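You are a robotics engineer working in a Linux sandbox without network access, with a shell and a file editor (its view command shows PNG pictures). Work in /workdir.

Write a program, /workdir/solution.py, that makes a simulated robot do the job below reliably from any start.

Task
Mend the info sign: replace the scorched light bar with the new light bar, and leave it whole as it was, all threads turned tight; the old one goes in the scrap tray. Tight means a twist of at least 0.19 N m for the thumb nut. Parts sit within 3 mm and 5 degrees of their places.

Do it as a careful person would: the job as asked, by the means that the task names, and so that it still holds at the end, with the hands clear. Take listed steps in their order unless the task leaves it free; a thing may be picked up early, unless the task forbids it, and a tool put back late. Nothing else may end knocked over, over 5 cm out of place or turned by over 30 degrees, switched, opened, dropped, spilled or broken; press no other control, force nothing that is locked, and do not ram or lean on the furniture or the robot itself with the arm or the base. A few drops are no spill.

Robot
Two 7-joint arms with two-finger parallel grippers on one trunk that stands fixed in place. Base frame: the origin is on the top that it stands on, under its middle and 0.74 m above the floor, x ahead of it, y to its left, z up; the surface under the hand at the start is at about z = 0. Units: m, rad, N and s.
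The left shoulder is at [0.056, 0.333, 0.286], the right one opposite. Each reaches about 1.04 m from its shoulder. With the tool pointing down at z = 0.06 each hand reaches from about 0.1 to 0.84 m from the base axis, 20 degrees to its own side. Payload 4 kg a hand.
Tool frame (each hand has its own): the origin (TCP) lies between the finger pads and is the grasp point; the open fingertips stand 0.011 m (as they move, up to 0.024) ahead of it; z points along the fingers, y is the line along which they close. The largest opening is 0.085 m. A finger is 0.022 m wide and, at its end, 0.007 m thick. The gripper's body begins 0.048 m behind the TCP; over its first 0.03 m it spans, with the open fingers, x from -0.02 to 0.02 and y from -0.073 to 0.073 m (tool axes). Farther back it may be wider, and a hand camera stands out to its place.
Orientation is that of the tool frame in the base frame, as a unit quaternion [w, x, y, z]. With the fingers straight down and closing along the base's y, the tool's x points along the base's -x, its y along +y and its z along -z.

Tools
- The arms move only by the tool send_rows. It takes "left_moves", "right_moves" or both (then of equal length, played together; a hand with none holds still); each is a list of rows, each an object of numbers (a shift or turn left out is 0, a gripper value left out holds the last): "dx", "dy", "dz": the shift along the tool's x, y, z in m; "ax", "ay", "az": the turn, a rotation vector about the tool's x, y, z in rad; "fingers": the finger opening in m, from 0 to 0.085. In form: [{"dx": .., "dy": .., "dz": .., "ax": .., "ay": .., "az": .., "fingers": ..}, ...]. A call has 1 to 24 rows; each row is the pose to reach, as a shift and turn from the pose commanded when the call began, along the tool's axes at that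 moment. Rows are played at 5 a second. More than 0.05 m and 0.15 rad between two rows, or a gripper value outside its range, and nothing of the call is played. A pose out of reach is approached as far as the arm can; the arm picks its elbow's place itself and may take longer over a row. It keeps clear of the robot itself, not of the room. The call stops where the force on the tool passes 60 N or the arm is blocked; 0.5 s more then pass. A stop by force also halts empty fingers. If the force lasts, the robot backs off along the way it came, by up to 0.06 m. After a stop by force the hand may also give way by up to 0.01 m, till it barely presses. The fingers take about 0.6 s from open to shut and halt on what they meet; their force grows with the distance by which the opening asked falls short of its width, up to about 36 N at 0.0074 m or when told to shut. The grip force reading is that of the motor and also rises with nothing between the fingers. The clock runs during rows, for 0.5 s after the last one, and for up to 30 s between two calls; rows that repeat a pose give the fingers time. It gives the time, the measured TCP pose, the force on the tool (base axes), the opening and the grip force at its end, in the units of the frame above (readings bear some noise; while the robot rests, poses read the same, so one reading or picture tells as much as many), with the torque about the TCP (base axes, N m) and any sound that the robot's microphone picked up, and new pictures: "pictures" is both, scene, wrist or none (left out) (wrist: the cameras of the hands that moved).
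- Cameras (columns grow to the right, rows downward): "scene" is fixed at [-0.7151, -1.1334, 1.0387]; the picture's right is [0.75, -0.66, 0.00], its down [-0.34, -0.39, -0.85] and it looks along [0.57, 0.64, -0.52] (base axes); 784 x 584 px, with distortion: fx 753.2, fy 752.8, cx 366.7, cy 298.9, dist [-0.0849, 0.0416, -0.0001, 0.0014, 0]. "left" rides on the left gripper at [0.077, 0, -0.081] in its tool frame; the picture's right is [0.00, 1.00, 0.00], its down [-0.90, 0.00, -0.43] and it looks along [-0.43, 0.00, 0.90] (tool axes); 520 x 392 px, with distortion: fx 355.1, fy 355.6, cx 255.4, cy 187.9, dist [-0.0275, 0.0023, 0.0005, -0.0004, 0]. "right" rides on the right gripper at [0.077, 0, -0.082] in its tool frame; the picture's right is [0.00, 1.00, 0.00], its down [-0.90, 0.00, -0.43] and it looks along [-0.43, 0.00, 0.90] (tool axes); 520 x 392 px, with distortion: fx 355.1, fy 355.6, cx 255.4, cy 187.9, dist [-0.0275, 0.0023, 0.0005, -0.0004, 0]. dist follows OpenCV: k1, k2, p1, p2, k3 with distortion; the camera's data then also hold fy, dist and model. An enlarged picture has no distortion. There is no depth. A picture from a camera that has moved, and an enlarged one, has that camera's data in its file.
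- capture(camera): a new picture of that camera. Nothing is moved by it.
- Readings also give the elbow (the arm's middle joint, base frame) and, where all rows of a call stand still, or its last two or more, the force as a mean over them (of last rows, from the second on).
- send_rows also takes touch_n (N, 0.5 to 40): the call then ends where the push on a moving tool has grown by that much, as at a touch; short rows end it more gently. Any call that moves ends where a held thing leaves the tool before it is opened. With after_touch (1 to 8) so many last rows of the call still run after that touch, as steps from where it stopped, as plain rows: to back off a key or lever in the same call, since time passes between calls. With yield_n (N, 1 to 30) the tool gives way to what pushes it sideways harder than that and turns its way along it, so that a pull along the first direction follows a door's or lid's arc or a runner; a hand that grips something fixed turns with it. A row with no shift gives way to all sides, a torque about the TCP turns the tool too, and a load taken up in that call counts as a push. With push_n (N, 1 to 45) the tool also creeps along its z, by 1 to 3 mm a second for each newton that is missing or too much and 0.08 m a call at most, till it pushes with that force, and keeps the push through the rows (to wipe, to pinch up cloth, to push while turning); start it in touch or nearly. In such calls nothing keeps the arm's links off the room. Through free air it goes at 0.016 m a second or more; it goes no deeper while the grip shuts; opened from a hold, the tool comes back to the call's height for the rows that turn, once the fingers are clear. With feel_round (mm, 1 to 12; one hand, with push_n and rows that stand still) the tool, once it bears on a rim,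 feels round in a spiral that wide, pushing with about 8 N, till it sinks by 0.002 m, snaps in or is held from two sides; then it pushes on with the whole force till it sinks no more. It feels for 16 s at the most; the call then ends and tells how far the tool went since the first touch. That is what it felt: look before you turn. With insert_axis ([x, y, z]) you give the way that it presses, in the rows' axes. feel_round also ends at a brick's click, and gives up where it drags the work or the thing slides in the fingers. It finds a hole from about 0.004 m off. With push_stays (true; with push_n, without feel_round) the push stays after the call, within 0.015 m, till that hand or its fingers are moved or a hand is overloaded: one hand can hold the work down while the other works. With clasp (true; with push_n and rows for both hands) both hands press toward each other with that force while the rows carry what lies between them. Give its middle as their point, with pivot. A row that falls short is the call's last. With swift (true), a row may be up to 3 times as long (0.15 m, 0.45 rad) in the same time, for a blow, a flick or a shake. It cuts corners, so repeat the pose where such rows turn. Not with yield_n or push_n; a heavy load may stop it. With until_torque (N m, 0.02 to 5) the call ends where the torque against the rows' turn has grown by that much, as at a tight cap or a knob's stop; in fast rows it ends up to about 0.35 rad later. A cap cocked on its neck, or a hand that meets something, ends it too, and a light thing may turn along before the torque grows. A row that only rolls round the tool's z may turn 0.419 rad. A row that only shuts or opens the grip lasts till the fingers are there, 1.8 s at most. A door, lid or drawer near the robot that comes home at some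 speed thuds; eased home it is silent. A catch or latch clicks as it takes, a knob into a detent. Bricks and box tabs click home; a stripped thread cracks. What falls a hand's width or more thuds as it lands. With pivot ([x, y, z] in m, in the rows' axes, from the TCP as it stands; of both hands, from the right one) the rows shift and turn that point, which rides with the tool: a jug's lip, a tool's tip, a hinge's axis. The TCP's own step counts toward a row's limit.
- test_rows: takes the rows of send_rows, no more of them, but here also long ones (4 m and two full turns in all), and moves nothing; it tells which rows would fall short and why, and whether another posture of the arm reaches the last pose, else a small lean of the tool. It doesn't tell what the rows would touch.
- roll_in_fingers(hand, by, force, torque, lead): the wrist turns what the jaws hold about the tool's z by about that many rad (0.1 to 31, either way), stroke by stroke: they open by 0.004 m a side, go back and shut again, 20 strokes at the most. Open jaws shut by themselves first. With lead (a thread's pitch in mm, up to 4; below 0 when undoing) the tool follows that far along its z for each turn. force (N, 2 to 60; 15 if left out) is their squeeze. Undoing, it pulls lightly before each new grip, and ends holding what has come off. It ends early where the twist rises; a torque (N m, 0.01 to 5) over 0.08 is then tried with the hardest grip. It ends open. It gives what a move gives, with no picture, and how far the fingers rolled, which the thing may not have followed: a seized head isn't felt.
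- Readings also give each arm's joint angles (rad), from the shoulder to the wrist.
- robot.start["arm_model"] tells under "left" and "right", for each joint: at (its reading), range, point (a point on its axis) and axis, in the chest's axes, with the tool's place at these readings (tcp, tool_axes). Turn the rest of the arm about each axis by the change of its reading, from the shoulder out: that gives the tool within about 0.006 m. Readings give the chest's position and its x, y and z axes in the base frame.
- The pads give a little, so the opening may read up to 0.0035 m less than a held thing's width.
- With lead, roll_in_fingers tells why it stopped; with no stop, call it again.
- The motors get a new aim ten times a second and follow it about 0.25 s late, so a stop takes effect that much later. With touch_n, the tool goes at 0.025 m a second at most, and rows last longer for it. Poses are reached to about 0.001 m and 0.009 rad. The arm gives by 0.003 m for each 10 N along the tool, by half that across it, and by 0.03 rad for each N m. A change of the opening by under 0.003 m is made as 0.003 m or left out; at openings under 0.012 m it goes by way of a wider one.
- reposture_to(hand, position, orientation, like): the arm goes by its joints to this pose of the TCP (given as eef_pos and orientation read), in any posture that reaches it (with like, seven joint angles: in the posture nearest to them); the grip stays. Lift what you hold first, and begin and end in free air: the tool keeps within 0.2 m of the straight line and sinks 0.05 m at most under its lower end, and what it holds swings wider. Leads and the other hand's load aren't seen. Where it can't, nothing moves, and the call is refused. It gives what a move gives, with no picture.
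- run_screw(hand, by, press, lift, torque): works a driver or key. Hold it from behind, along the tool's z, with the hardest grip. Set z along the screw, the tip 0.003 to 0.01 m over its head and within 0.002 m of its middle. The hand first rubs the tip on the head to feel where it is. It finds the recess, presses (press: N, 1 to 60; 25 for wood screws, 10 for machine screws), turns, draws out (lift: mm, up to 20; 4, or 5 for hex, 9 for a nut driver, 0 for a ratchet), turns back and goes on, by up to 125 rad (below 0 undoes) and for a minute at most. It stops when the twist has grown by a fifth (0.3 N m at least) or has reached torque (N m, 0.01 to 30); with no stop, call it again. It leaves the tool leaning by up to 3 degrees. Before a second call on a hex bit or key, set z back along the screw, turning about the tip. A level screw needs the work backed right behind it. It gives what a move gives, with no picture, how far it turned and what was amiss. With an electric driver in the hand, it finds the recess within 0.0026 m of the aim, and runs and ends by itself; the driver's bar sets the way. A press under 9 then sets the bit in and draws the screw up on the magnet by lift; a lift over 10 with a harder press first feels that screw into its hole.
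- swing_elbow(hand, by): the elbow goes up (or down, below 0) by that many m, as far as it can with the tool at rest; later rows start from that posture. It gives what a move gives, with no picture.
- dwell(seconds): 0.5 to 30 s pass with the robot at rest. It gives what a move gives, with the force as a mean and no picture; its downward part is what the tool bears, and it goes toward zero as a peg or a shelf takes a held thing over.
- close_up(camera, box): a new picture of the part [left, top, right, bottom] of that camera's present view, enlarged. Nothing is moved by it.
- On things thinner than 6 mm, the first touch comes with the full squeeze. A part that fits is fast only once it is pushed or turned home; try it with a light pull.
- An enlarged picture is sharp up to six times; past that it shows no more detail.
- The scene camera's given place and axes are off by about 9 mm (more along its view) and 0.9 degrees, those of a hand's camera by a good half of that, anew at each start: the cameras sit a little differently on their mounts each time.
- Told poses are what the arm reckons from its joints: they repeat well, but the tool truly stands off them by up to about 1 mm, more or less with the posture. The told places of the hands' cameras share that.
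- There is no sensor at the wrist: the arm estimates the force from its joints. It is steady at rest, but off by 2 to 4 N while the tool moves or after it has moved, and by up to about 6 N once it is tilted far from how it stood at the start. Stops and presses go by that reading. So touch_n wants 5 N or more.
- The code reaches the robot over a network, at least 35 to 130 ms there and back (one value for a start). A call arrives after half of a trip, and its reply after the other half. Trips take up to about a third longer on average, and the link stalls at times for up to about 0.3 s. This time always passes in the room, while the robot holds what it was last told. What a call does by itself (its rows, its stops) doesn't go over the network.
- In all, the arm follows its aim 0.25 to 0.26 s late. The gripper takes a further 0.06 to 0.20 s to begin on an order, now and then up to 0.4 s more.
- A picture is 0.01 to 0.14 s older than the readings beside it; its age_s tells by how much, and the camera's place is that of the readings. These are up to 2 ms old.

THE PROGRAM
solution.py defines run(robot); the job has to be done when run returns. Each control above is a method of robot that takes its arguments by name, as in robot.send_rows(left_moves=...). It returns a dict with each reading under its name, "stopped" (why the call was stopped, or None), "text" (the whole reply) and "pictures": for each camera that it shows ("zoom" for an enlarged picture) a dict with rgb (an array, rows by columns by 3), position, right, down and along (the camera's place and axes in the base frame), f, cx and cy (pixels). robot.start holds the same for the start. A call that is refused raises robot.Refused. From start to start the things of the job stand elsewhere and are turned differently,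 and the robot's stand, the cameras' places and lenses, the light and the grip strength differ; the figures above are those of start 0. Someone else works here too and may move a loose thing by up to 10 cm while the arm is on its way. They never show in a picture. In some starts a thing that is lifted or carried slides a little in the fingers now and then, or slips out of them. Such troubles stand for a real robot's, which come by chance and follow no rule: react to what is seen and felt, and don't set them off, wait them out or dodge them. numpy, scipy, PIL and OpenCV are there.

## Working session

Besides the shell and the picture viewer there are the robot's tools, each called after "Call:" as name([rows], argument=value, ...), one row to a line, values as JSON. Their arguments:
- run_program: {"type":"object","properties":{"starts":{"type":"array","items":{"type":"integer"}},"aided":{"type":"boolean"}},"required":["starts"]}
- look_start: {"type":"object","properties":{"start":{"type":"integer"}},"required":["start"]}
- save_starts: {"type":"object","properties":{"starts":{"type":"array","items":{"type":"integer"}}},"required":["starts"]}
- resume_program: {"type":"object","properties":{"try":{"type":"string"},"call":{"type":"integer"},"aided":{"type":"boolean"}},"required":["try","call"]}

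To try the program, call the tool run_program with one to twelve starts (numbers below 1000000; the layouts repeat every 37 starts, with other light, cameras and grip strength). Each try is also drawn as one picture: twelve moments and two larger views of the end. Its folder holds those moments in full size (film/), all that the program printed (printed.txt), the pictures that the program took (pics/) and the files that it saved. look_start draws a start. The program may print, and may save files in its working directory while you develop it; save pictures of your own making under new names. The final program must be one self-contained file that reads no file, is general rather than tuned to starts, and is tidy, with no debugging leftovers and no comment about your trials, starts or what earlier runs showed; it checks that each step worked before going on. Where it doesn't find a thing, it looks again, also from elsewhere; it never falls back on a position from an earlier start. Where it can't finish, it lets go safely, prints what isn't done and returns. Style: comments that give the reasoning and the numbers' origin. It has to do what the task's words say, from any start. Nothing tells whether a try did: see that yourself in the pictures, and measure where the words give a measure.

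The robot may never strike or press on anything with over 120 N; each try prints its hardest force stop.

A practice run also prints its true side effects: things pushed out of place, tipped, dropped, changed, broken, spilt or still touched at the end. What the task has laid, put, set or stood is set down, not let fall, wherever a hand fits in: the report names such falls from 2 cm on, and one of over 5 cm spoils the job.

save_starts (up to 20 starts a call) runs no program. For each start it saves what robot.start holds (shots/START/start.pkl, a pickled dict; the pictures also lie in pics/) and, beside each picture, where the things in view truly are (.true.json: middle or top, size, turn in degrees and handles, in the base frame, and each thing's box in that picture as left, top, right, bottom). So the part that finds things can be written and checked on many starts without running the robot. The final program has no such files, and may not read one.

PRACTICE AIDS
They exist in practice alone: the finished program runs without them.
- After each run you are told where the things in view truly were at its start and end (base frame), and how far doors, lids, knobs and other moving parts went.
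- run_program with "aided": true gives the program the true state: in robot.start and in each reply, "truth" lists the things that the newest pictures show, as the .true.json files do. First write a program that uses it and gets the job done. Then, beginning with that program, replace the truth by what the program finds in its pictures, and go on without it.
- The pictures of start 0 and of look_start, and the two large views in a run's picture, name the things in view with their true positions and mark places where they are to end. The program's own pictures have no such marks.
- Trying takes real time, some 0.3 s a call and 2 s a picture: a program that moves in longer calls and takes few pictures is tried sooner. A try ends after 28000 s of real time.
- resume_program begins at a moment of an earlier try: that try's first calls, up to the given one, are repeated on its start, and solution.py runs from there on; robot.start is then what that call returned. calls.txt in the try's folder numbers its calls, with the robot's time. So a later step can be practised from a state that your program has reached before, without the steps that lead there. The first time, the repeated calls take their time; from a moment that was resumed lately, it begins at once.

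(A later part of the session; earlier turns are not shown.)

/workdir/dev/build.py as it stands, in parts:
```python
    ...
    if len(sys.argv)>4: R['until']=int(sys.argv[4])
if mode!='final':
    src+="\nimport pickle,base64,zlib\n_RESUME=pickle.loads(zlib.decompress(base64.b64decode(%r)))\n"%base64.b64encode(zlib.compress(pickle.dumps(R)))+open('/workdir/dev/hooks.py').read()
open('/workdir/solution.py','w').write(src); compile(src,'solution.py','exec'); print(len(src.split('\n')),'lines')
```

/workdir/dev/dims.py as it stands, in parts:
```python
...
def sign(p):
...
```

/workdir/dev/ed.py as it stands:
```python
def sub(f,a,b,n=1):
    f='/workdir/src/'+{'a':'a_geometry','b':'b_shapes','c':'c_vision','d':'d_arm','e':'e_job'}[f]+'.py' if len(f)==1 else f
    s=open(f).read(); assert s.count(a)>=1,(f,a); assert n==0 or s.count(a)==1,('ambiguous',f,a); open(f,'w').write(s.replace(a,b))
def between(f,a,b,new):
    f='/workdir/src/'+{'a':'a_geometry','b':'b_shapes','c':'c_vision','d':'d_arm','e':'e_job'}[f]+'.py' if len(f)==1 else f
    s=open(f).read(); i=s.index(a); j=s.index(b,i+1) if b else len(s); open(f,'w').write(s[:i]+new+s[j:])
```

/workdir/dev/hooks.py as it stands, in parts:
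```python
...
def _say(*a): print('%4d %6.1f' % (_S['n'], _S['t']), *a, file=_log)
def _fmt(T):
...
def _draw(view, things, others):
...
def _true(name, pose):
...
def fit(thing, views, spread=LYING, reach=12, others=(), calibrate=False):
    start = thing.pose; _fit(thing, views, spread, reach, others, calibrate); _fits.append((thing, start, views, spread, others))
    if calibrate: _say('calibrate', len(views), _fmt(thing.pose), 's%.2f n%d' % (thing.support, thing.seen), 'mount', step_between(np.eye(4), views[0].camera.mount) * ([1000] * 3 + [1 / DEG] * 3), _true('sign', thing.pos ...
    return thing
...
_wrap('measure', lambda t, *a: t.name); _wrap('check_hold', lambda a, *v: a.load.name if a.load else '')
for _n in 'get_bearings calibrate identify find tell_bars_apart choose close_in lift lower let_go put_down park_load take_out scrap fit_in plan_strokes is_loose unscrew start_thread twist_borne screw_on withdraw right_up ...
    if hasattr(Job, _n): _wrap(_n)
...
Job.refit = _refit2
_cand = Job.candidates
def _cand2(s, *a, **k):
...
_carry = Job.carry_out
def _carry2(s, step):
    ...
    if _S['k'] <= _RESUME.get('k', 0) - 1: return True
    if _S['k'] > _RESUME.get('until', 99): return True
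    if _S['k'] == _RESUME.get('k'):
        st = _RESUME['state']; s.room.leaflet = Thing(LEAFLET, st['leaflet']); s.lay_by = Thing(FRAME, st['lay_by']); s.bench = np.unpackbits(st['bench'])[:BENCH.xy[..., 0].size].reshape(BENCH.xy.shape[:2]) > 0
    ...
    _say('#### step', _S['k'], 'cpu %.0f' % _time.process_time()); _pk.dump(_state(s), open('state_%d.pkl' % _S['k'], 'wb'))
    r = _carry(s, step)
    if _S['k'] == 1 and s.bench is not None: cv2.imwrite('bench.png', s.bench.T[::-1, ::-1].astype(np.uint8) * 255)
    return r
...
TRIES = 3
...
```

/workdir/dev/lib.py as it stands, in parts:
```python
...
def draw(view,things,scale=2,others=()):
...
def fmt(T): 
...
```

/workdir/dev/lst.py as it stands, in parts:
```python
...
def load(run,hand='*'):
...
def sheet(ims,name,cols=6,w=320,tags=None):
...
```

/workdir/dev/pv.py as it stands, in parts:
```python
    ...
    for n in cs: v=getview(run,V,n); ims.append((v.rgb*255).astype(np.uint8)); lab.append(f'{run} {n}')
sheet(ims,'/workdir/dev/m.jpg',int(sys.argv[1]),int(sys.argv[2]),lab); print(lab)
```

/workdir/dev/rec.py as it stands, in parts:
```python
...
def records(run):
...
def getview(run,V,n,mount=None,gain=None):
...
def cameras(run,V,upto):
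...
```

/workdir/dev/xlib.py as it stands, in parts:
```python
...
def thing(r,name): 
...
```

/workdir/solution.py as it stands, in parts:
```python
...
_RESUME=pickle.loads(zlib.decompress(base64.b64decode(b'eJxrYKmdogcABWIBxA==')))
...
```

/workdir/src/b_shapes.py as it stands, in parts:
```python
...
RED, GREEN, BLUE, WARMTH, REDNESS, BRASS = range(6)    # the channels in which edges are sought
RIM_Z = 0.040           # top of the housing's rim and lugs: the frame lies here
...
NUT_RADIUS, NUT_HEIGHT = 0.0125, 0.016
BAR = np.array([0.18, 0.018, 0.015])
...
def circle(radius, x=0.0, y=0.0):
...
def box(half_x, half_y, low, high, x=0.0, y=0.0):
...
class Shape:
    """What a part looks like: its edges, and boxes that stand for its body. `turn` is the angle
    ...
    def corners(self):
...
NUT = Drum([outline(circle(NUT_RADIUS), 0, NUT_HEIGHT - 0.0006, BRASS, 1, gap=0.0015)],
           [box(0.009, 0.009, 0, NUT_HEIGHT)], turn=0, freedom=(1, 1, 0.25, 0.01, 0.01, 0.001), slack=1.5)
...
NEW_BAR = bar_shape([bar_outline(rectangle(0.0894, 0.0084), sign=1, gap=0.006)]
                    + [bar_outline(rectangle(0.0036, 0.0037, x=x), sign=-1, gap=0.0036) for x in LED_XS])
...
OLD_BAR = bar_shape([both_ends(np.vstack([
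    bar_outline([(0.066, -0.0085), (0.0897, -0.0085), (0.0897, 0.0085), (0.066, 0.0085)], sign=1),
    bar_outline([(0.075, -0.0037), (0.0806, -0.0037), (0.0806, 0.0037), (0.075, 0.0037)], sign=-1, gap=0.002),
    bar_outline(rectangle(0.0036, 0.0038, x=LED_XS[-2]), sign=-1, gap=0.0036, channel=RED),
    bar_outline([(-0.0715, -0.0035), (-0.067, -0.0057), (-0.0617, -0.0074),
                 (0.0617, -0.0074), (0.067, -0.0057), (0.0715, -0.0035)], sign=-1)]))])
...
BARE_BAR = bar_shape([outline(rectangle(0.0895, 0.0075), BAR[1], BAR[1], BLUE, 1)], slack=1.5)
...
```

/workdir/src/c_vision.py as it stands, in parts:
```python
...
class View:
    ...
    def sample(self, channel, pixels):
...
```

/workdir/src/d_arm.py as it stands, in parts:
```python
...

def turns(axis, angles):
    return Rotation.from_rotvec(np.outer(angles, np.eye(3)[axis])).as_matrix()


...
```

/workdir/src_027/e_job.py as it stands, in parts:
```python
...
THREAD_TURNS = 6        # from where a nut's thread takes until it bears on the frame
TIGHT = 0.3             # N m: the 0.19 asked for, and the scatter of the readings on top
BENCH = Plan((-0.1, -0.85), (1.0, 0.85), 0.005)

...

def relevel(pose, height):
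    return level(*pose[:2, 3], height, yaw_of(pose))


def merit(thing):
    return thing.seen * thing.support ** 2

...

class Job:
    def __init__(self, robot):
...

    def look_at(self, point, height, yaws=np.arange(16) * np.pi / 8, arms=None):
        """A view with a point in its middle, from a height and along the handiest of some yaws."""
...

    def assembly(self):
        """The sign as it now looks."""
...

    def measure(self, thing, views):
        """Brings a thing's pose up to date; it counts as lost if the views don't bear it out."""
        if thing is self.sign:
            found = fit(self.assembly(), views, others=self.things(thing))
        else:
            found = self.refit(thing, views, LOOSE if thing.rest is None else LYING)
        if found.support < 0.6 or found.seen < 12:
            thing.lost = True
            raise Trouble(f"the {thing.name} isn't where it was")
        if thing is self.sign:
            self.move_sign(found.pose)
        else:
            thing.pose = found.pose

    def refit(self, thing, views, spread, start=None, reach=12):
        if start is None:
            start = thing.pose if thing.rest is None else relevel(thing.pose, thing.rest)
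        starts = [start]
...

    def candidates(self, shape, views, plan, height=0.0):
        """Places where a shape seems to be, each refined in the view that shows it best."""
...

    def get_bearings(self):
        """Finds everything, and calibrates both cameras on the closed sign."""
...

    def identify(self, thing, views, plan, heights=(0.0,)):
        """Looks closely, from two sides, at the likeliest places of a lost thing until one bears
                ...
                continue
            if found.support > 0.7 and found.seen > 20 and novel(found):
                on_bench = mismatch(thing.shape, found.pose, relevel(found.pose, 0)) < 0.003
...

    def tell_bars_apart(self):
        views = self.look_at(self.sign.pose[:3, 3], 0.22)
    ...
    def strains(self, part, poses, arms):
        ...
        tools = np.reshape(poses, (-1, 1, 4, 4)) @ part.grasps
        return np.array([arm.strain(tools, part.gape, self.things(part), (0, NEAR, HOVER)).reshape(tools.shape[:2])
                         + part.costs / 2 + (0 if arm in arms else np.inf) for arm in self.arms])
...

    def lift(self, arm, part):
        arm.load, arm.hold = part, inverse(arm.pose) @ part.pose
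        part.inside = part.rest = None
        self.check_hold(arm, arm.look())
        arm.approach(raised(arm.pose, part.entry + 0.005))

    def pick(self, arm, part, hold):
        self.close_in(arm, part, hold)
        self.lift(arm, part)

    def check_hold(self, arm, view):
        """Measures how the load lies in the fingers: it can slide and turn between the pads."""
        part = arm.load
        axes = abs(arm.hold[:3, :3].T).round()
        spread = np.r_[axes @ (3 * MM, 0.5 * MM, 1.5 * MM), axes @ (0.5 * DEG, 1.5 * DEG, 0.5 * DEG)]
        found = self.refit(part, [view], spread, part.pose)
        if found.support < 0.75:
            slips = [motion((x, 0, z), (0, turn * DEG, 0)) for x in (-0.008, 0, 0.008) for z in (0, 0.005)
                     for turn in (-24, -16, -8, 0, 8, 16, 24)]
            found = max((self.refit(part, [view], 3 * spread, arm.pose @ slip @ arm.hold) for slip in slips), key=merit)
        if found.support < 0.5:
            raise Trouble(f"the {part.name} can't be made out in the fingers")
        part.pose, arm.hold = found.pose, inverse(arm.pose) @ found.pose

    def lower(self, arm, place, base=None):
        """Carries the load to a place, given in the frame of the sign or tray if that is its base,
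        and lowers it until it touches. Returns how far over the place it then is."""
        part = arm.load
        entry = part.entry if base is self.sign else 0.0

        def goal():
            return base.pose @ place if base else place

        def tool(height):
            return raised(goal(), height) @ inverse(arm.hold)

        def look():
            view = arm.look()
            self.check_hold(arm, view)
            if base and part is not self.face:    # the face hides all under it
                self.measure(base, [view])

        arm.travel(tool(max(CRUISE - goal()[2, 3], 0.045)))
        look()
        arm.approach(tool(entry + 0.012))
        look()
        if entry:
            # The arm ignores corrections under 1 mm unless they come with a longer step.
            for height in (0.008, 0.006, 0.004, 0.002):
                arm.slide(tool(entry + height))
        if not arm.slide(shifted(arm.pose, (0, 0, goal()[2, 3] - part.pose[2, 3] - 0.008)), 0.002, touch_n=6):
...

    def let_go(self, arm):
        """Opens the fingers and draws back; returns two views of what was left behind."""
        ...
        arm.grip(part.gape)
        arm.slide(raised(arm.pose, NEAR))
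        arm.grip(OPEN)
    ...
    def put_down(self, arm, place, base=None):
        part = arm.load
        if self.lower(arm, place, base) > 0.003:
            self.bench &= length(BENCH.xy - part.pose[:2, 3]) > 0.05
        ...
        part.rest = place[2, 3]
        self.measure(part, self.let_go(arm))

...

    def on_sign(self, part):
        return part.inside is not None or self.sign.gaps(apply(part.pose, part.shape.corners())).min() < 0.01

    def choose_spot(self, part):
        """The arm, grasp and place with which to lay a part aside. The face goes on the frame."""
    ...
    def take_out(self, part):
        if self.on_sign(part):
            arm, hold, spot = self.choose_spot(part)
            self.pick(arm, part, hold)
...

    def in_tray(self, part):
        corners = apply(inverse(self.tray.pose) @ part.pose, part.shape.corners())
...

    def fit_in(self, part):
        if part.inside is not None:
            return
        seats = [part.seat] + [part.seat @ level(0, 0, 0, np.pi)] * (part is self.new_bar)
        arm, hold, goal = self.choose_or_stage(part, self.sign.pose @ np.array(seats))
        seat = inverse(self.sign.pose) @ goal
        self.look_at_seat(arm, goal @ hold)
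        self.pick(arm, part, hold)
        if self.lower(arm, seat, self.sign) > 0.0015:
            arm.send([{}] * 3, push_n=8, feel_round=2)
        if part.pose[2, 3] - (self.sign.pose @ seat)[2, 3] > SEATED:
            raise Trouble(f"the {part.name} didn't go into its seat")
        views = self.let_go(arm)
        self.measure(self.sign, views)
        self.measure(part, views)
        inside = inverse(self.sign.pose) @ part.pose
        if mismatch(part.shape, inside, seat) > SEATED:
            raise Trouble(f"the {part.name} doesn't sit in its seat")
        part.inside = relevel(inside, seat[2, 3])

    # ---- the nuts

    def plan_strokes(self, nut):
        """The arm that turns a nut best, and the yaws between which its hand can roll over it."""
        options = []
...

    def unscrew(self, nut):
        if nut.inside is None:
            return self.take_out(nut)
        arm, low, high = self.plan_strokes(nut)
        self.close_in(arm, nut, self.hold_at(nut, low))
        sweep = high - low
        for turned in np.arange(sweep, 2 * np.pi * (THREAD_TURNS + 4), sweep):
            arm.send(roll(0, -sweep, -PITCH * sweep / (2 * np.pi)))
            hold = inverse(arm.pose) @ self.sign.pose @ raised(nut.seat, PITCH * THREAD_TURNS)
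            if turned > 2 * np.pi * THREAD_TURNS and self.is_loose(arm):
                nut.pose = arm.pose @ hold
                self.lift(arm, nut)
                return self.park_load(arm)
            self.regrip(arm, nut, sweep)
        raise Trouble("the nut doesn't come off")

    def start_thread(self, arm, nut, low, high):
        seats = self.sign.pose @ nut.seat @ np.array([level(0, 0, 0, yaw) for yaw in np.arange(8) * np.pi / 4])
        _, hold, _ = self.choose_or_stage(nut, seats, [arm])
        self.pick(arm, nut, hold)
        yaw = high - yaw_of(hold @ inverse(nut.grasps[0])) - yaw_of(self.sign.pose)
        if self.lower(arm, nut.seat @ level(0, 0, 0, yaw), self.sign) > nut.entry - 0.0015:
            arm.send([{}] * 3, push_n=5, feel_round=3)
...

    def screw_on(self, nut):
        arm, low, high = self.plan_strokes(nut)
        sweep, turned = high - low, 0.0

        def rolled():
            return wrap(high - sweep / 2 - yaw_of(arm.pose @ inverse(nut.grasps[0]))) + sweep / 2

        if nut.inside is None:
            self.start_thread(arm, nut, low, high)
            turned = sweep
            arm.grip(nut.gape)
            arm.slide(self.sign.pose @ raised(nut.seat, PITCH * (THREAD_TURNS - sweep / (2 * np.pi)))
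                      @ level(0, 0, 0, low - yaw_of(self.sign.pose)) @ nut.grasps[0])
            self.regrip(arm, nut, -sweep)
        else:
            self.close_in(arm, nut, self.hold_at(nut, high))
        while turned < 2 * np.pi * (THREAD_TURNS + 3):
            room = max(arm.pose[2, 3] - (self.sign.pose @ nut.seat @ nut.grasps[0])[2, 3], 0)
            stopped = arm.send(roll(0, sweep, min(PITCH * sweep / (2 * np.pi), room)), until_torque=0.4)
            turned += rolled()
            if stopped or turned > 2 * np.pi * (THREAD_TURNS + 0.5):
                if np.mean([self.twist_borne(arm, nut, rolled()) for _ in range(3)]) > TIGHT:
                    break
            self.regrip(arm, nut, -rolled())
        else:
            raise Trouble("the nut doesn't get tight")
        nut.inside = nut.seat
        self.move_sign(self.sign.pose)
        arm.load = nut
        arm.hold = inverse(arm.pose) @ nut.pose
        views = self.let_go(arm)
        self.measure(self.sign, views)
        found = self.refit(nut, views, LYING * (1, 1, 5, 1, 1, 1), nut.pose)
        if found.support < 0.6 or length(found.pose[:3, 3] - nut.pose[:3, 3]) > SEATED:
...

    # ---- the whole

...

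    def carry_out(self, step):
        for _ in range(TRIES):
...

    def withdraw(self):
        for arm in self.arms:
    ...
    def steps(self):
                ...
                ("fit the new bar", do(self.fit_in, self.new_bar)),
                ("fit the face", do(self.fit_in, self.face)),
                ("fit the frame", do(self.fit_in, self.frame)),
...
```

```bash
cd /workdir && cat > /tmp/e1.py <<'EOF'
import sys; sys.path.insert(0,'/workdir/dev')
from ed import *
sub('e','return thing.seen * thing.support ** 2','return thing.shown * thing.support ** 2')
sub('e','TIGHT = 0.3  ','TIGHT = 0.25 ')
sub('e','BENCH = Plan(','TUMBLED = 45 * DEG      # a part that is tilted more lies on its side or back\nBENCH = Plan(')
sub('d','''def turns(axis, angles):''','''def aimed_at(point, height, yaw, tilt):
    """The tool pose, at a height, whose camera has a point in the middle of its picture."""
    tool = pointing_down(0, 0, height, yaw, tilt)
    eye, ray = apply(tool, (0.077, 0, -0.082)), tool[:3, :3] @ (-0.43, 0, 0.90)    # as it is mounted
    return shifted(tool, point - eye - ray * (point[2] - eye[2]) / ray[2])


def turns(axis, angles):''')
between('e','    def look_at(self','    def assembly(self)','''    def look_at(self, point, height, yaws=np.arange(16) * np.pi / 8, arms=None, tilt=0.0):
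        """A view with a point in its middle, from a height and along the handiest of some yaws."""
        tools = [aimed_at(point, height, yaw, tilt) for yaw in yaws]
        cost, arm, tool = min(((cost, arm, tool) for arm in arms or self.arms if not arm.load for cost, tool in zip(
            arm.strain(tools, OPEN) + 0.1 * arm.effort(tools), tools)), key=lambda option: option[0])
        if not np.isfinite(cost):
            return []
        self.use(arm)
        arm.travel(tool)
        return [arm.look()]

    def look_round(self, point, height, count, arms=None, first=0.0, tilt=0.0):
        views = []
        for yaw in first + np.arange(count) * 2 * np.pi / count:
            views += self.look_at(point, height, yaw + np.linspace(-0.6, 0.6, 5), arms, tilt)
        return views

''')
between('e','    def measure(self','    def refit(self','''    def measure(self, thing, views):
        """Brings a thing's pose up to date; it counts as lost if the views don't bear it out."""
        if not len(thing.shape.edges):
            return
        if thing is self.sign:
            found = fit(self.assembly(), views, others=self.things(thing))
        else:
            found = self.refit(thing, views, LOOSE if thing.rest is None else LYING)
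        if found.support < 0.6 or found.shown < 12:
            thing.lost = True
            raise Trouble(f"the {thing.name} isn't where it was")
        if thing is self.sign:
            self.move_sign(found.pose)
        else:
            thing.pose = found.pose

''')
sub('e','found.seen > 20','found.shown > 20')
sub('e','(0, NEAR, HOVER)','(SHORTFALL, NEAR, HOVER)',0)
between('e','    def lift(self','    def pick(self','''    def lift(self, arm, part):
        """Draws a part out of whatever guides it. If it is caught, it is put back and not forced."""
        start = arm.pose
        arm.load, arm.hold = part, inverse(start) @ part.pose
        part.inside = part.rest = None
        self.check_hold(arm, arm.look())
        arm.slide(raised(start, part.entry + 0.008), touch_n=8)
        if arm.pose[2, 3] - start[2, 3] < part.entry:
            arm.slide(start)
            arm.load, part.lost = None, True
            raise Trouble(f"the {part.name} is caught on something")

''')
between('e','    def check_hold(self','    def let_go(self','''    def check_hold(self, arm, view):
        """Measures how the load lies in the fingers: it can slide and turn between the pads."""
        part = arm.load
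        if not len(part.shape.edges):
            return
        axes = abs(arm.hold[:3, :3].T).round()
        spread = np.r_[axes @ (3 * MM, 1.5 * MM, 1.5 * MM), axes @ (0.5 * DEG, 1.5 * DEG, 0.5 * DEG)]
        found = self.refit(part, [view], spread, part.pose)
        if found.support < 0.75:
            slips = [motion((x, 0, z), (0, turn * DEG, 0)) for x in (-0.008, 0, 0.008) for z in (0, 0.005)
                     for turn in ([0] if part.shape is NUT else range(-24, 25, 8))]
            found = max((self.refit(part, [view], 3 * spread, arm.pose @ slip @ arm.hold) for slip in slips), key=merit)
        if found.support < 0.5:
            raise Trouble(f"the {part.name} can't be made out in the fingers")
        part.pose, arm.hold = found.pose, inverse(arm.pose) @ found.pose

    def lower(self, arm, place, base=None):
        """Carries the load to a place, given in the frame of the sign or tray if that is its base,
        and lowers it until it touches. Returns how far over the place it then is."""
        part = arm.load
        entry = part.entry if base is self.sign else 0.0

        def goal():
            return base.pose @ place if base else place

        def tool(height):
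            return raised(goal(), height) @ inverse(arm.hold)

        def look():
            view = arm.look()
            self.check_hold(arm, view)
            if base:
                edges = visible_edges(view, self.assembly() if base is self.sign else base, self.things(base))
                if len(edges[0]) > 45:    # the load may hide nearly all of it
                    self.measure(base, [view])

        arm.travel(tool(max(CRUISE - goal()[2, 3], 0.045)))
        look()
        arm.approach(tool(entry + 0.012))
        look()
        if entry:
            # The arm ignores corrections under 1 mm unless they come with a longer step.
            for height in (0.008, 0.006, 0.004, 0.002):
                arm.slide(tool(entry + height))
        if not arm.slide(shifted(arm.pose, (0, 0, goal()[2, 3] - part.pose[2, 3] - 0.008)), 0.002, touch_n=6):
            raise Trouble(f"the {part.name} found nothing to stand on")
        return part.pose[2, 3] - goal()[2, 3]

''')
sub('e','if self.lower(arm, place, base) > 0.003:','if self.lower(arm, place, base) > 0.005:')
between('e','    def on_sign(self','    def choose_spot(self','')
sub('e','        if self.on_sign(part):\n','        if part.inside is not None or part.rest is None:\n')
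sub('e','''def relevel(pose, height):''','''def rolled_over(height, angle):
    """The motion that rolls a part of some height backwards round its x, through its middle."""
    return motion((0, 0, height / 2), (-angle, 0, 0)) @ motion((0, 0, -height / 2))


def ways_to_turn(part):
    """Ways to take a part that has rolled over backwards round its x, best first. Each is a plain
    block that stands for the part, and the block's pose over the spot where it is let go."""
    size = np.array([part.width, part.width, NUT_HEIGHT]) if part.shape is NUT else BAR
    quarters = round(tilt_of(part.pose) / (np.pi / 2))
    x, y, z = size[[0, 2, 1] if quarters == 1 else [0, 1, 2]] / 2
    pose = part.pose @ motion((0, 0, size[2] / 2), (quarters * np.pi / 2, 0, 0))
    if part.shape is NUT:
        # The hand leans one way before a quarter turn and the other way after it, with the
        # fingertips 2 mm over the bench both times.
        ways = [(2 * x, 90, [(grasp(0, 0.002 - y + 0.011 * np.cos(tilt), 0.002 - z, np.sign(tilt) * np.pi / 2, tilt), 0)
                             for tilt in (-30 * DEG, 60 * DEG)])]
        ways += [(2 * half, 0, [(grasp(0, 0, -0.004, yaw + end), 0) for end in (0, np.pi)])
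                 for half, yaw in ((x, np.pi / 2), (y, 0))]
    else:
        # Held by its top 4 mm and rolled by 55 degrees, a bar drops on to its next face.
        ways = [(2 * y, 55, [(grasp(0, 0, z - 0.004, yaw), 0) for yaw in (0, np.pi)]),
                (y + z, 0, zip(raised(part.grasps, -z), part.costs))]
    on_bench = abs(pose[2, 3] - z) < 0.002
    for width, angle, grasps in ways[0 if on_bench else 1:]:
        block = Part(part.name, Shape([], [box(x, y, -z, z)]), None, width, 0.008, grasps)
        block.pose = pose
        yield block, motion((0, 0, y * np.sin(angle * DEG) + z * np.cos(angle * DEG)), (angle * DEG, 0, 0))


def relevel(pose, height):''')
sub('e','''    def in_tray(self''','''    def turn_over(self, part):
        """Brings a part a quarter turn nearer to upright, or first to a place where that can be done."""
        part.lost = True
        for block, tipped in ways_to_turn(part):
            spots, costs = self.spots(block)
            cost, arm, hold, goal = self.choose(block, spots @ tipped, costs)
            if np.isfinite(cost):
                break
        else:
            raise Trouble(f"no hand gets at the {part.name} as it lies")
        try:
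            self.pick(arm, block, hold)
            self.lower(arm, goal)
            arm.slide(raised(arm.pose, 0.002))    # room for the lower finger to open
            arm.grip(arm.opening + 0.005)
            arm.slide(arm.pose @ motion((0, 0, -0.015)), 0.004)
            self.let_go(arm)
        finally:
            part.pose = block.pose

    def in_tray(self''')
EOF
python /tmp/e1.py && sed -i 's/thing\.seen/thing.shown/g; s/t\.seen/t.shown/g' dev/hooks.py && grep -n "seen" dev/hooks.py | cut -c1-150; cat dev/lib.py; cat dev/rec.py; cat dev/lg.sh dev/ctx.sh dev/pv.py; ls runs | tail -20
```

```text
59:    _pk.dump(('fit', tag, name, dict(edges=t.shape.edges.astype('f4'), boxes=t.shape.boxes, start=start, pose=t.pose, views=[w.n for w in views], s
import glob,sys,time
for _f in sorted(glob.glob('/workdir/src/*.py')): exec(compile(open(_f).read(),_f,'exec'))
sys.path.insert(0,'/workdir/dev')
from lst import load,sheet
def mkview(s,cam):
    T=np.eye(4); T[:3,:3]=s['R']; T[:3,3]=s['p']; return View(s,cam,T,s['w'])
def true(S,name):
    for s in S:
        t=s['truth']; t=t['things'] if isinstance(t,dict) else t
        for x in t or []:
            if x['name']==name: return level(*x['centre'][:2],0,np.radians(x['yaw']))
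def draw(view,things,scale=2,others=()):
    im=np.clip(view.rgb*view.camera.gain*255,0,255).astype(np.uint8); im=cv2.resize(im,None,fx=scale,fy=scale,interpolation=cv2.INTER_CUBIC)
    m=cv2.resize(view.clear,None,fx=scale,fy=scale,interpolation=0); im[(m-cv2.erode(m,None))>0]=(255,0,255)
    for t in things:
        P,px,n,ch,sg=visible_edges(view,t,[o for o in list(things)+list(others) if o is not t])
        if not len(P): continue
        d,st=find_edges(view,px,n,ch,sg,2)
        for p,nn,dd,ss in zip(px,n,d,st):
            ok=ss>FAINT and abs(dd)<1.2
            cv2.circle(im,tuple(np.round(((p+.5)*scale-.5)*16).astype(int)),int(8*scale+4),(0,255,0) if ok else (255,0,0),-1,cv2.LINE_AA,4)
    return im
def fmt(T): 
    return '(%.1f %.1f %.1f | %.2f %.2f %.2f)'%(*T[:3,3]*1000,*(T[2,1]/DEG,-T[2,0]/DEG),yaw_of(T)/DEG)
from lib import *
import pickle
np.set_printoptions(precision=2,suppress=True,linewidth=200)
def records(run):
    f=open(f'/workdir/runs/{run}/rec.pkl','rb'); V={}; F=[]
    while True:
        try: r=pickle.load(f)
        except Exception: break
        if r[0]=='view': V[r[1]]=(r[2],r[3],len(V))
        else: F.append(dict(r[3],tag=r[1],name=r[2],run=run,V=V))
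    return V,F
def getview(run,V,n,mount=None,gain=None):
    hand,d,k=V[n]; files=[f for f in sorted(glob.glob(f'/workdir/runs/{run}/pics/*.png')) if '/000_' not in f]; f=files[k]; assert hand in f,(f,hand)
    cam=Camera()
    if mount is not None: cam.mount=mount; cam.gain=gain
    T=d['told']; pic=dict(rgb=cv2.imread(f)[:,:,::-1],right=T[:3,0],down=T[:3,1],along=T[:3,2],position=T[:3,3],f=d['focal'][0],fy=d['focal'][1],cx=d['centre'][0],cy=d['centre'][1],dist=d['dist'])
    v=View(pic,cam,d['tool'],d['opening']); v.truth=d['truth']; v.n=n; return v
def fitviews(f): return [getview(f['run'],f['V'],n,f['mount'],f['gain']) for n in f['views']]
def others(f):
    return [Thing(Shape([np.zeros((0,8))],b),p) for b,p in f['others']]
import re
def cameras(run,V,upto):
    "mounts (from the log) and gains (from the first survey) as they were at call upto"
    out={}; hand=None
    for l in open(f'/workdir/runs/{run}/log.txt'):
        m=re.match(r' *(\d+) ',l)
        if not m or int(m[1])>upto: break
        if '== calibrate' in l: hand=l.split()[4]
        if 'mount [' in l: x=np.array(l.split('mount [')[1].split(']')[0].split(),float); out[hand]=motion(x[:3]*MM,x[3:]*DEG)
    for hand in out:
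        vs=[getview(run,V,n) for n in list(V)[:8] if V[n][0]==hand]; cam=Camera(); balance_colours(cam,vs); out[hand]=(out[hand],cam.gain)
    return out
#!/bin/bash
# lg.sh RUN FROMSTEP TOSTEP [all]
awk -v a=$2 -v b=$3 '/#### step/{k=$5} k>=a&&k<=b' runs/$1/log.txt | if [ -z "$4" ]; then grep -v -E '^ *[0-9]+ +[0-9.]+     [LR] ' ; else sed -e 's/ q \[[^]]*\]//' ; fi | cut -c1-${W:-210}
#!/bin/bash
# ctx.sh RUN FROMCALL TOCALL
awk -v a=$2 -v b=$3 '$1>=a&&$1<=b' runs/$1/log.txt | grep -v "== let_go\|let_go =\|== lower\|== lift\|== put_down" | sed -e 's/ q \[[^]]*\]//' -e "s/'a[xy]': [-0-9.e]*,\? \?//g" -e 's/  */ /g' | cut -c1-${W:-200}
"pv.py cols width RUN:call[,call..] ... -> raw views"
from rec import *
ims=[];lab=[]
for a in sys.argv[3:]:
    run,cs=a.split(':'); V,F=records(run)
    if '-' in cs: lo,hi=map(int,cs.split('-')); cs=[n for n in V if lo<=n<=hi]
    else: cs=map(int,cs.split(','))
    for n in cs: v=getview(run,V,n); ims.append((v.rgb*255).astype(np.uint8)); lab.append(f'{run} {n}')
sheet(ims,'/workdir/dev/m.jpg',int(sys.argv[1]),int(sys.argv[2]),lab); print(lab)
023_start11
023_start15
023_start20
023_start5
024_start0
024_start3
025_start0
025_start3
026_start0
026_start11
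026_start17
026_start20
026_start25
026_start3
027_start0
027_start11
027_start17
027_start20
027_start25
027_start3
```

```bash
cd /workdir && cat > /tmp/e2.py <<'EOF'
import sys; sys.path.insert(0,'/workdir/dev')
from ed import *
between('e','    def candidates(self','    def get_bearings(self','''    def candidates(self, shape, views, plan):
        """Places where a shape seems to be, each refined in the one view that shows it best."""
        return [max((fit(Thing(shape, pose), [view], reach=8) for view in views), key=merit)
                for pose in search(shape, views, plan)]

''')
between('e','    def identify(self','    def tell_bars_apart(self','''    def is_new(self, thing, guess):
        """Whether a guess at a lost thing is more than one of its known twins."""
        middle = apply(guess.pose, guess.shape.corners().mean(0))
        return all(other.gaps(middle) > 0.002 for other in self.things(thing) if other.shape.size == thing.shape.size)

    def guesses(self, thing, views, plan, heights):
        """The likeliest places of a lost thing, best first."""
        others = self.things(thing)
        shapes = [thing.shape, BARE_BAR] if thing.shape in (OLD_BAR, NEW_BAR) else [thing.shape]
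        guesses = [fit(Thing(shape, pose), views, LOOSE, 8, others) for shape in shapes for height in heights
                   for pose in search(shape, views, plan, height, others)]
        best = []
        for guess in sorted(guesses, key=lambda guess: guess.support * min(guess.shown, 60), reverse=True):
            if self.is_new(thing, guess) and all(length((guess.pose - other.pose)[:2, 3]) > 0.02 for other in best):
                best.append(guess)
        return best[:4]

    def recognise_nut(self, nut, guess, views):
        """A nut may stand or lie in any way. The dark bore tells its underside from its top."""
        found = self.refit(nut, views, LOOSE, guess.pose, reach=20)
        starts = [level(0, 0, 0, yaw) @ rolled_over(NUT_HEIGHT, np.pi / 2) for yaw in np.arange(4) * np.pi / 4]
        tilted = max((fit(Thing(NUT, found.pose @ start), views, LOOSE / NUT.freedom, others=self.things(nut))
                      for start in [np.eye(4), *starts]), key=merit)
        if merit(tilted) > 1.3 * merit(found):
            found = tilted
        if found.support > 0.7 and tilt_of(found.pose) > TUMBLED:
            axis = np.arctan2(*found.pose[1::-1, 2])
            views = views + self.look_round(found.pose[:3, 3], 0.1, 2, first=axis, tilt=SLANT)
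            fit(found, views, LOOSE / NUT.freedom, others=self.things(nut))
        flipped = found.pose @ rolled_over(NUT_HEIGHT, np.pi)
        found.pose = max(found.pose, flipped, key=lambda pose: top_brightness(pose, views))
        if tilt_of(found.pose) > TUMBLED:
            found.pose = found.pose @ level(0, 0, 0, np.arctan2(found.pose[2, 0], -found.pose[2, 1]))
        return found

    def recognise_bar(self, bar, guess, views):
        """A bar that shows no diodes from above is looked at from both sides. If it shows none
        there either, it lies on its back."""
        found = self.refit(bar, views, LOOSE, guess.pose, reach=20)
        if found.support > 0.75 and is_scorched(found.pose, views) == (bar is self.old_bar):
            return found
        bare = fit(Thing(BARE_BAR, guess.pose), views, LOOSE, 20, self.things(bar))
        if bare.support < 0.6 or not self.is_new(bar, bare):
            return Thing(BARE_BAR, bare.pose)
        views = self.look_round(bare.pose[:3, 3], 0.1, 2, first=yaw_of(bare.pose) + np.pi / 2, tilt=SLANT)
        found = max((self.refit(bar, views, LYING, bare.pose @ level(0, 0, 0.0015, yaw) @ rolled_over(BAR[2], np.pi / 2))
                     for yaw in (0, np.pi)), key=merit)
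        if found.support < 0.7 or found.shown < 20:
            found.pose = bare.pose @ level(0, 0, BAR[1] - BAR[2]) @ rolled_over(BAR[2], np.pi)
        found.support, found.shown = 1.0, bare.shown
        return found

    def identify(self, thing, views, plan, heights=(0.0,)):
        """Looks closely, from two sides, at the likeliest places of a lost thing until one bears
        it out. It may have come to lie aslant or on something else."""
        for guess in self.guesses(thing, views, plan, heights):
            close = self.look_round(guess.pose[:3, 3], 0.2, 2)
            if not close:
                continue
            if thing.shape is NUT:
                found = self.recognise_nut(thing, guess, close)
            elif thing.shape in (OLD_BAR, NEW_BAR):
                found = self.recognise_bar(thing, guess, close)
            else:
                found = self.refit(thing, close, LOOSE, guess.pose, reach=20)
            if found.support > 0.7 and found.shown > 20 and self.is_new(thing, found):
                on_bench = mismatch(thing.shape, found.pose, relevel(found.pose, 0)) < 0.003
                thing.pose, thing.rest, thing.lost = found.pose, 0.0 if on_bench else None, False
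                return
        raise Trouble(f"the {thing.name} wasn't found")

    def find(self, thing):
        """Looks for a lost thing round where it last was, and then over the whole bench."""
        place = thing.pose[:3, 3] * (1, 1, 0)
        views, plan = self.look_round(place, 0.36, 3), Plan.round(place, 0.25)
        if thing is self.sign:
            self.move_sign(max(self.candidates(self.assembly().shape, views, plan), key=merit).pose)
            thing.lost = False
            return self.measure(thing, views)
        heights = (0.0,) if thing is self.tray else (0.0, RIM_Z / 2, RIM_Z)
        try:
            self.identify(thing, views, plan, heights)
        except Trouble:
            self.identify(thing, self.survey(0.40), BENCH, heights)
        thing.inside = None
        if thing.shape is NUT:
            x, y, z = (inverse(self.sign.pose @ thing.seat) @ thing.pose)[:3, 3]
            if np.hypot(x, y) < 0.003 and z < thing.entry:    # it is on its stud
                thing.inside = raised(thing.seat, np.clip(z, 0, PITCH * THREAD_TURNS))

''')
sub('e','''class Job:''','''def top_brightness(pose, views):
    """How bright the middle of a nut's top is against the rest of it, in the view that faces it best."""
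    top = raised(np.eye(4), NUT_HEIGHT)
    eyes = np.array([apply(inverse(pose @ top), view.pose[:3, 3]) for view in views])
    if np.max(eyes[:, 2] / length(eyes)) < 0.3:
        return 0.7
    view = views[np.argmax(eyes[:, 2] / length(eyes))]
    middle, ring = (np.median(view.sample(RED, view.project(apply(pose @ top, [np.c_[circle(radius), np.zeros(73)]]))))
                    for radius in (0.001, 0.008))
    return middle / ring


class Job:''')
sub('e','BENCH = Plan(','SLANT = -20 * DEG       # with the hand tilted so, its camera looks down at 45 degrees\nBENCH = Plan(')
between('e','    def fit_in(self','    # ---- the nuts','''    def fit_in(self, part):
        """Puts a part in its seat, if it isn't there yet, and checks how it sits."""
        if part.inside is None:
            seats = [part.seat] + [part.seat @ level(0, 0, 0, np.pi)] * (part.shape is NEW_BAR)
            arm, hold, goal = self.choose_or_stage(part, self.sign.pose @ np.array(seats))
            seat = inverse(self.sign.pose) @ goal
            self.look_at_seat(arm, goal @ hold)
            self.pick(arm, part, hold)
            if self.lower(arm, seat, self.sign) > 0.0015:
                arm.send([{}] * 3, push_n=8, feel_round=2)
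            if part.pose[2, 3] - (self.sign.pose @ seat)[2, 3] > SEATED:
                raise Trouble(f"the {part.name} didn't go into its seat")
            views = self.let_go(arm)
        else:
            seat, part.rest, views = part.inside, None, self.look_round(part.pose[:3, 3], 0.15, 2)
        part.inside = None
        self.measure(self.sign, views)
        self.measure(part, views)
        inside = inverse(self.sign.pose) @ part.pose
        if mismatch(part.shape, inside, seat) > SEATED:
            raise Trouble(f"the {part.name} doesn't sit in its seat")
        part.inside = relevel(inside, seat[2, 3])

''')
between('e','    def unscrew(self','    def start_thread(self','''    def unscrew(self, nut):
        if nut.inside is None:
            return self.take_out(nut)
        arm, low, high = self.plan_strokes(nut)
        sweep = high - low
        left = PITCH * THREAD_TURNS - (nut.inside - nut.seat)[2, 3]    # the way to the thread's end
        self.close_in(arm, nut, self.hold_at(nut, low))
        while left > -4 * PITCH:
            rise = PITCH * sweep / (2 * np.pi)
            arm.send(roll(0, -sweep, -np.clip(left, 0, rise)))
            left -= rise
            nut.inside = raised(nut.seat, PITCH * THREAD_TURNS - max(left, 0))
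            hold = inverse(arm.pose) @ self.sign.pose @ nut.inside
            if left < 0 and self.is_loose(arm):
                nut.pose = arm.pose @ hold
                self.lift(arm, nut)
                return self.park_load(arm)
            self.regrip(arm, nut, sweep)
        nut.lost = True
        raise Trouble("the nut doesn't come off")

''')
between('e','    def screw_on(self','    # ---- the whole','''    def screw_on(self, nut):
        if nut.inside is not None:    # left there by a try that failed
            self.unscrew(nut)
        arm, low, high = self.plan_strokes(nut)
        sweep = turned = high - low

        def rolled():
            return wrap(high - sweep / 2 - yaw_of(arm.pose @ inverse(nut.grasps[0]))) + sweep / 2

        self.start_thread(arm, nut, low, high)
        nut.lost = True    # until it is seen to bear on the frame
        arm.grip(nut.gape)
        arm.slide(self.sign.pose @ raised(nut.seat, PITCH * (THREAD_TURNS - sweep / (2 * np.pi)))
                  @ level(0, 0, 0, low - yaw_of(self.sign.pose)) @ nut.grasps[0])
        while turned < 2 * np.pi * (THREAD_TURNS + 3):
            self.regrip(arm, nut, -rolled())
            room = max(arm.pose[2, 3] - (self.sign.pose @ nut.seat @ nut.grasps[0])[2, 3], 0)
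            stopped = arm.send(roll(0, sweep, min(PITCH * sweep / (2 * np.pi), room)), until_torque=0.4)
            turned += rolled()
            if stopped or turned > 2 * np.pi * (THREAD_TURNS + 0.5):
                if np.mean([self.twist_borne(arm, nut, rolled()) for _ in range(3)]) > TIGHT:
                    break
        else:
            raise Trouble("the nut doesn't get tight")
        nut.inside = nut.seat
        views = self.let_go(arm, nut.gape)
        self.measure(self.sign, views)
        found = self.refit(nut, views, LYING * (1, 1, 5, 1, 1, 1), nut.pose)
        if found.support < 0.6 or length(found.pose[:3, 3] - nut.pose[:3, 3]) > SEATED:
            raise Trouble("the nut doesn't bear on the frame")
        nut.lost = False

''')
between('e','    def let_go(self','        arm.slide(raised(arm.pose, NEAR))','''    def let_go(self, arm, gape):
        """Opens the fingers and draws back; returns two views of what was left behind."""
        arm.load = None
        arm.grip(gape)
''')
sub('e','self.measure(part, self.let_go(arm))','self.measure(part, self.let_go(arm, part.gape))')
sub('e','views = self.let_go(arm)\n','views = self.let_go(arm, part.gape)\n')
sub('e','            self.let_go(arm)\n','            self.let_go(arm, arm.opening)\n')
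between('e','    def carry_out(self','    def withdraw(self','''    def recover(self, part):
        """Finds a part if it is lost, and sets it upright. In the tray it may lie as it fell."""
        for _ in range(TRIES):
            if part.lost:
                self.find(part)
            if tilt_of(part.pose) < TUMBLED or (part is self.old_bar and self.in_tray(part)):
                return
            self.turn_over(part)
        raise Trouble(f"the {part.name} can't be set upright")

    def take_stock(self):
        for thing in (self.sign, self.tray):
            if thing.lost:
                self.find(thing)
        self.free_hands()
        for part in self.parts:
            self.recover(part)

    def carry_out(self, step):
        for _ in range(TRIES):
            try:
                if step != self.get_bearings:
                    self.take_stock()
                step()
                return True
            except Trouble as trouble:
                print(f"Trying again: {trouble}.")
        return False

''')
sub('e','''                ("fit the face"''','''                *[("check a good bar", do(self.fit_in, bar)) for bar in self.good_bars],
                ("fit the face"''')
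sub('/workdir/dev/hooks.py',"withdraw right_up'","withdraw turn_over'")
sub('/workdir/dev/hooks.py',"    r = _carry(s, step)\n","    if _S['k'] == _RESUME.get('k') and _RESUME.get('exp'): exec(_RESUME['exp'], dict(globals(), job=s))\n    if _S['k'] > _RESUME.get('until', 99): return True\n    r = _carry(s, step)\n")
sub('/workdir/dev/hooks.py',"    if _S['k'] > _RESUME.get('until', 99): return True\n    if _S['k'] == _RESUME.get('k'):","    if _S['k'] > max(_RESUME.get('until', 99), _RESUME.get('k', 0)): return True\n    if _S['k'] == _RESUME.get('k'):")
sub('/workdir/dev/hooks.py',"_cand = Job.candidates","""_guesses = Job.guesses
def _guesses2(s, *a, **k):
    r = _guesses(s, *a, **k); _say('guesses', *['%s%s s%.2f n%d' % ('bare' * (t.shape is BARE_BAR), _fmt(t.pose), t.support, t.shown) for t in r]); return r
Job.guesses = _guesses2
def _wrapr(name):
    f = getattr(Job, name)
    def g(s, thing, guess, views):
        r = f(s, thing, guess, views); _say(name, _fmt(r.pose), 'tilt %.0f z-axis' % (tilt_of(r.pose) / DEG), r.pose[:3, 2], 's%.2f n%d' % (r.support, r.shown), _true(thing.name, r.pose))
        cv2.imwrite('ov/%04d_%s.jpg' % (_S['n'], name), _draw(_S['last'], [r], s.things(thing)), [cv2.IMWRITE_JPEG_QUALITY, 80]); return r
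    setattr(Job, name, g)
_wrapr('recognise_nut'); _wrapr('recognise_bar')
_tb0 = top_brightness
def top_brightness(pose, views):
    r = _tb0(pose, views); _say('top_brightness %.2f' % r, pose[:3, 2]); return r
_cand = Job.candidates""")
sub('/workdir/dev/build.py',"if mode!='final':","import os\nif os.environ.get('EXP'): R['exp']=open(os.environ['EXP']).read()\nif mode!='final':")
EOF
python /tmp/e2.py && grep -n "TROUBLE\|== find" runs/027_start11/log.txt runs/027_start17/log.txt | cut -c1-150 | head -30
```

```text
runs/027_start11/log.txt:312: 242  578.5 TROUBLE the new bar slipped out of the fingers
runs/027_start11/log.txt:315: 244  581.1 == find new bar
runs/027_start11/log.txt:348: 279  678.3 TROUBLE the new bar wasn't found
runs/027_start11/log.txt:376: 314  781.7 TROUBLE the new bar wasn't found
runs/027_start11/log.txt:377: 314  781.7 == find new bar
runs/027_start11/log.txt:408: 347  880.1 TROUBLE the new bar wasn't found
runs/027_start11/log.txt:436: 382  983.3 TROUBLE the new bar wasn't found
runs/027_start17/log.txt:160: 139  409.6 TROUBLE the thumb nut slipped out of the fingers
runs/027_start17/log.txt:163: 141  411.9 == find thumb nut
runs/027_start17/log.txt:193: 161  459.1 TROUBLE something is in the way of the left hand
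runs/027_start17/log.txt:280: 216  540.6 TROUBLE something lies under the scorched bar
runs/027_start17/log.txt:326: 246  584.8 TROUBLE something lies under the scorched bar
runs/027_start17/log.txt:368: 274  618.0 TROUBLE the scrap tray isn't where it was
```

```bash
cd /workdir && cat > dev/t20.py <<'EOF'
"offline: guesses for a lost part. t20.py RUN STEP PARTINDEX lo hi"
from rec import *
from plan import layouts
run,k,idx,lo,hi=sys.argv[1],*map(int,sys.argv[2:6])
V,F=records(run); cams=cameras(run,V,lo)
st=pickle.load(open(f'/workdir/runs/{run}/state_{k}.pkl','rb'))
class R: start={h + k: v for h in ('left', 'right') for k, v in {'_orientation': [0, 0, 1, 0], '_eef_pos': [0, 0, 0], '_joint angles': [0] * 7, '_contact_force': [0] * 3, '_wrist_torque': [0] * 3, '_grip_width': 0.085}.items()}
j=Job(R); T=[j.sign,j.tray,*j.parts]
for n,t in enumerate(T): t.pose,t.rest,t.lost,t.inside,t.seat=st['things'][n]
part=T[idx]; part.lost=True; print(part.name)
views=[getview(run,V,n,*cams[V[n][0]]) for n in V if lo<=n<=hi]; print([v.n for v in views])
for t in views[0].truth:
    if t['name'].endswith(part.name.split()[-1]): print(t['name'],t['centre'],t['foot_top_z'],t['yaw'],t['tilt'])
t0=time.time()
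plan=Plan.round(j.sign.pose[:3,3],0.25) if len(views)<6 else BENCH
G=j.guesses(part,views,plan,(0,0.02,0.04)); print('cpu',time.time()-t0)
for g in G: print('bare'*(g.shape is BARE_BAR),fmt(g.pose),'%.2f'%g.support,g.shown)
sheet([draw(v,G) for v in views[:4]],'/workdir/dev/m.jpg',2,800)
EOF
python dev/t20.py 027_start11 8 9 244 252; sed -n 315,348p runs/027_start11/log.txt | grep -v "    [LR] " | cut -c1-250
```

```text
new bar
[250]
light bar [0.517, -0.14, 0.013] [0.005, 0.02] 70.0 0
new light bar [0.499, -0.127, 0.014] [0.005, 0.023] 70.0 90
light bar [0.43, -0.109, 0.013] [0.005, 0.02] 70.0 0
scorched light bar [0.765, 0.09, 0.012] [0.004, 0.019] 12.0 0
cpu 1.9027717113494873
bare (506.0 -125.0 -9.4 | -0.37 -9.76 74.93) 1.00 97
bare (422.4 -104.5 25.1 | -0.01 3.92 69.34) 0.97 97
bare (388.2 -95.9 33.4 | 0.01 0.27 70.56) 0.91 97
bare (564.8 -200.2 -28.1 | 0.17 3.30 68.08) 0.88 97
 244  581.1 == find new bar
 253  605.0 == identify new bar   
 253  605.0 candidates (431.7 -107.2 0.2 | -0.00 -0.01 70.52) s1.00 n129 (519.4 -138.0 0.3 | -0.00 -0.01 70.48) s1.00 n129 (461.1 -23.6 0.0 | 0.00 -0.00 70.80) s0.50 n65 (328.5 25.6 0.0 | 0.00 -0.00 59.86) s0.29 n37
 253  605.0 candidates (529.6 -147.5 39.9 | -0.00 0.00 70.65) s0.71 n91 (448.9 -123.1 39.9 | -0.00 0.00 70.83) s0.69 n89 (501.7 -227.4 39.9 | -0.00 0.00 71.04) s0.44 n57 (510.3 -20.1 40.0 | -0.00 0.00 160.47) s0.35 n45
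 258  621.9 close new bar (540.4 -119.5 50.7 | -0.01 -1.43 71.46) d [ 7.96 -0.92 10.84 -0.   -1.44  0.81] s0.30 n78 fits 3 TRUE [ 499. -127.] z5 y70.0 t90
 265  639.9 close new bar (445.3 -113.3 58.2 | 0.07 5.26 72.33) d [ 8.04  6.58 18.26 -0.    5.27  1.5 ] s0.23 n60 fits 3 TRUE [ 499. -127.] z5 y70.0 t90
 272  659.2 close new bar (503.6 -220.4 50.6 | -0.01 -0.34 70.78) d [ 7.27  0.44 10.63 -0.01 -0.34 -0.26] s0.21 n54 fits 3 TRUE [ 499. -127.] z5 y70.0 t90
 279  678.3 close new bar (513.6 -17.3 18.4 | -0.00 -1.98 160.00) d [ -2.22  -3.66 -21.58  -0.01  -1.98  -0.46] s0.33 n60 fits 3 TRUE [ 499. -127.] z5 y70.0 t90
 279  678.3 TROUBLE the new bar wasn't found
```

```bash
cd /workdir && python dev/t20.py 027_start11 8 9 244 253; python dev/t20.py 027_start11 8 9 280 300 | tail -5;  python dev/t20.py 027_start11 8 9 244 258 | tail -5
```

```text
new bar
[250, 253]
light bar [0.517, -0.14, 0.013] [0.005, 0.02] 70.0 0
new light bar [0.499, -0.127, 0.014] [0.005, 0.023] 70.0 90
light bar [0.43, -0.109, 0.013] [0.005, 0.02] 70.0 0
scorched light bar [0.765, 0.09, 0.012] [0.004, 0.019] 12.0 0
cpu 2.432993173599243
bare (329.4 25.5 -4.5 | 0.00 -0.10 59.84) 1.00 94
bare (367.9 91.7 -4.6 | 0.00 0.14 59.84) 0.84 100
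bare (531.0 -150.9 42.5 | 0.03 -0.21 70.66) 0.72 194
bare (411.2 -117.5 43.4 | 0.07 -0.11 70.69) 0.69 194
cpu 6.313344955444336
bare (379.1 529.5 51.3 | 0.00 1.14 0.95) 0.89 202
bare (357.5 533.2 45.8 | 0.15 1.99 1.51) 0.84 212
bare (261.9 528.8 51.7 | 0.11 0.65 0.64) 0.82 207
bare (793.0 501.5 57.7 | 0.36 -5.71 -6.22) 0.79 97
cpu 3.5855212211608887
bare (329.5 25.6 -4.7 | 0.00 -0.26 59.84) 1.00 103
bare (367.9 91.7 -4.6 | 0.00 0.14 59.84) 0.84 100
bare (451.0 -123.3 37.9 | -0.03 0.12 70.27) 0.58 388
bare (508.0 -10.9 22.4 | -0.00 -0.48 160.78) 0.58 332
```

```bash
cd /workdir && python dev/pv.py 2 800 027_start11:250,253,255,258
```

```text
Traceback (most recent call last):
  File "/workdir/dev/pv.py", line 8, in <module>
    for n in cs: v=getview(run,V,n); ims.append((v.rgb*255).astype(np.uint8)); lab.append(f'{run} {n}')
                   ~~~~~~~^^^^^^^^^
  File "/workdir/dev/rec.py", line 13, in getview
    hand,d,k=V[n]; files=[f for f in sorted(glob.glob(f'/workdir/runs/{run}/pics/*.png')) if '/000_' not in f]; f=files[k]; assert hand in f,(f,hand)
             ~^^^
KeyError: 255
```

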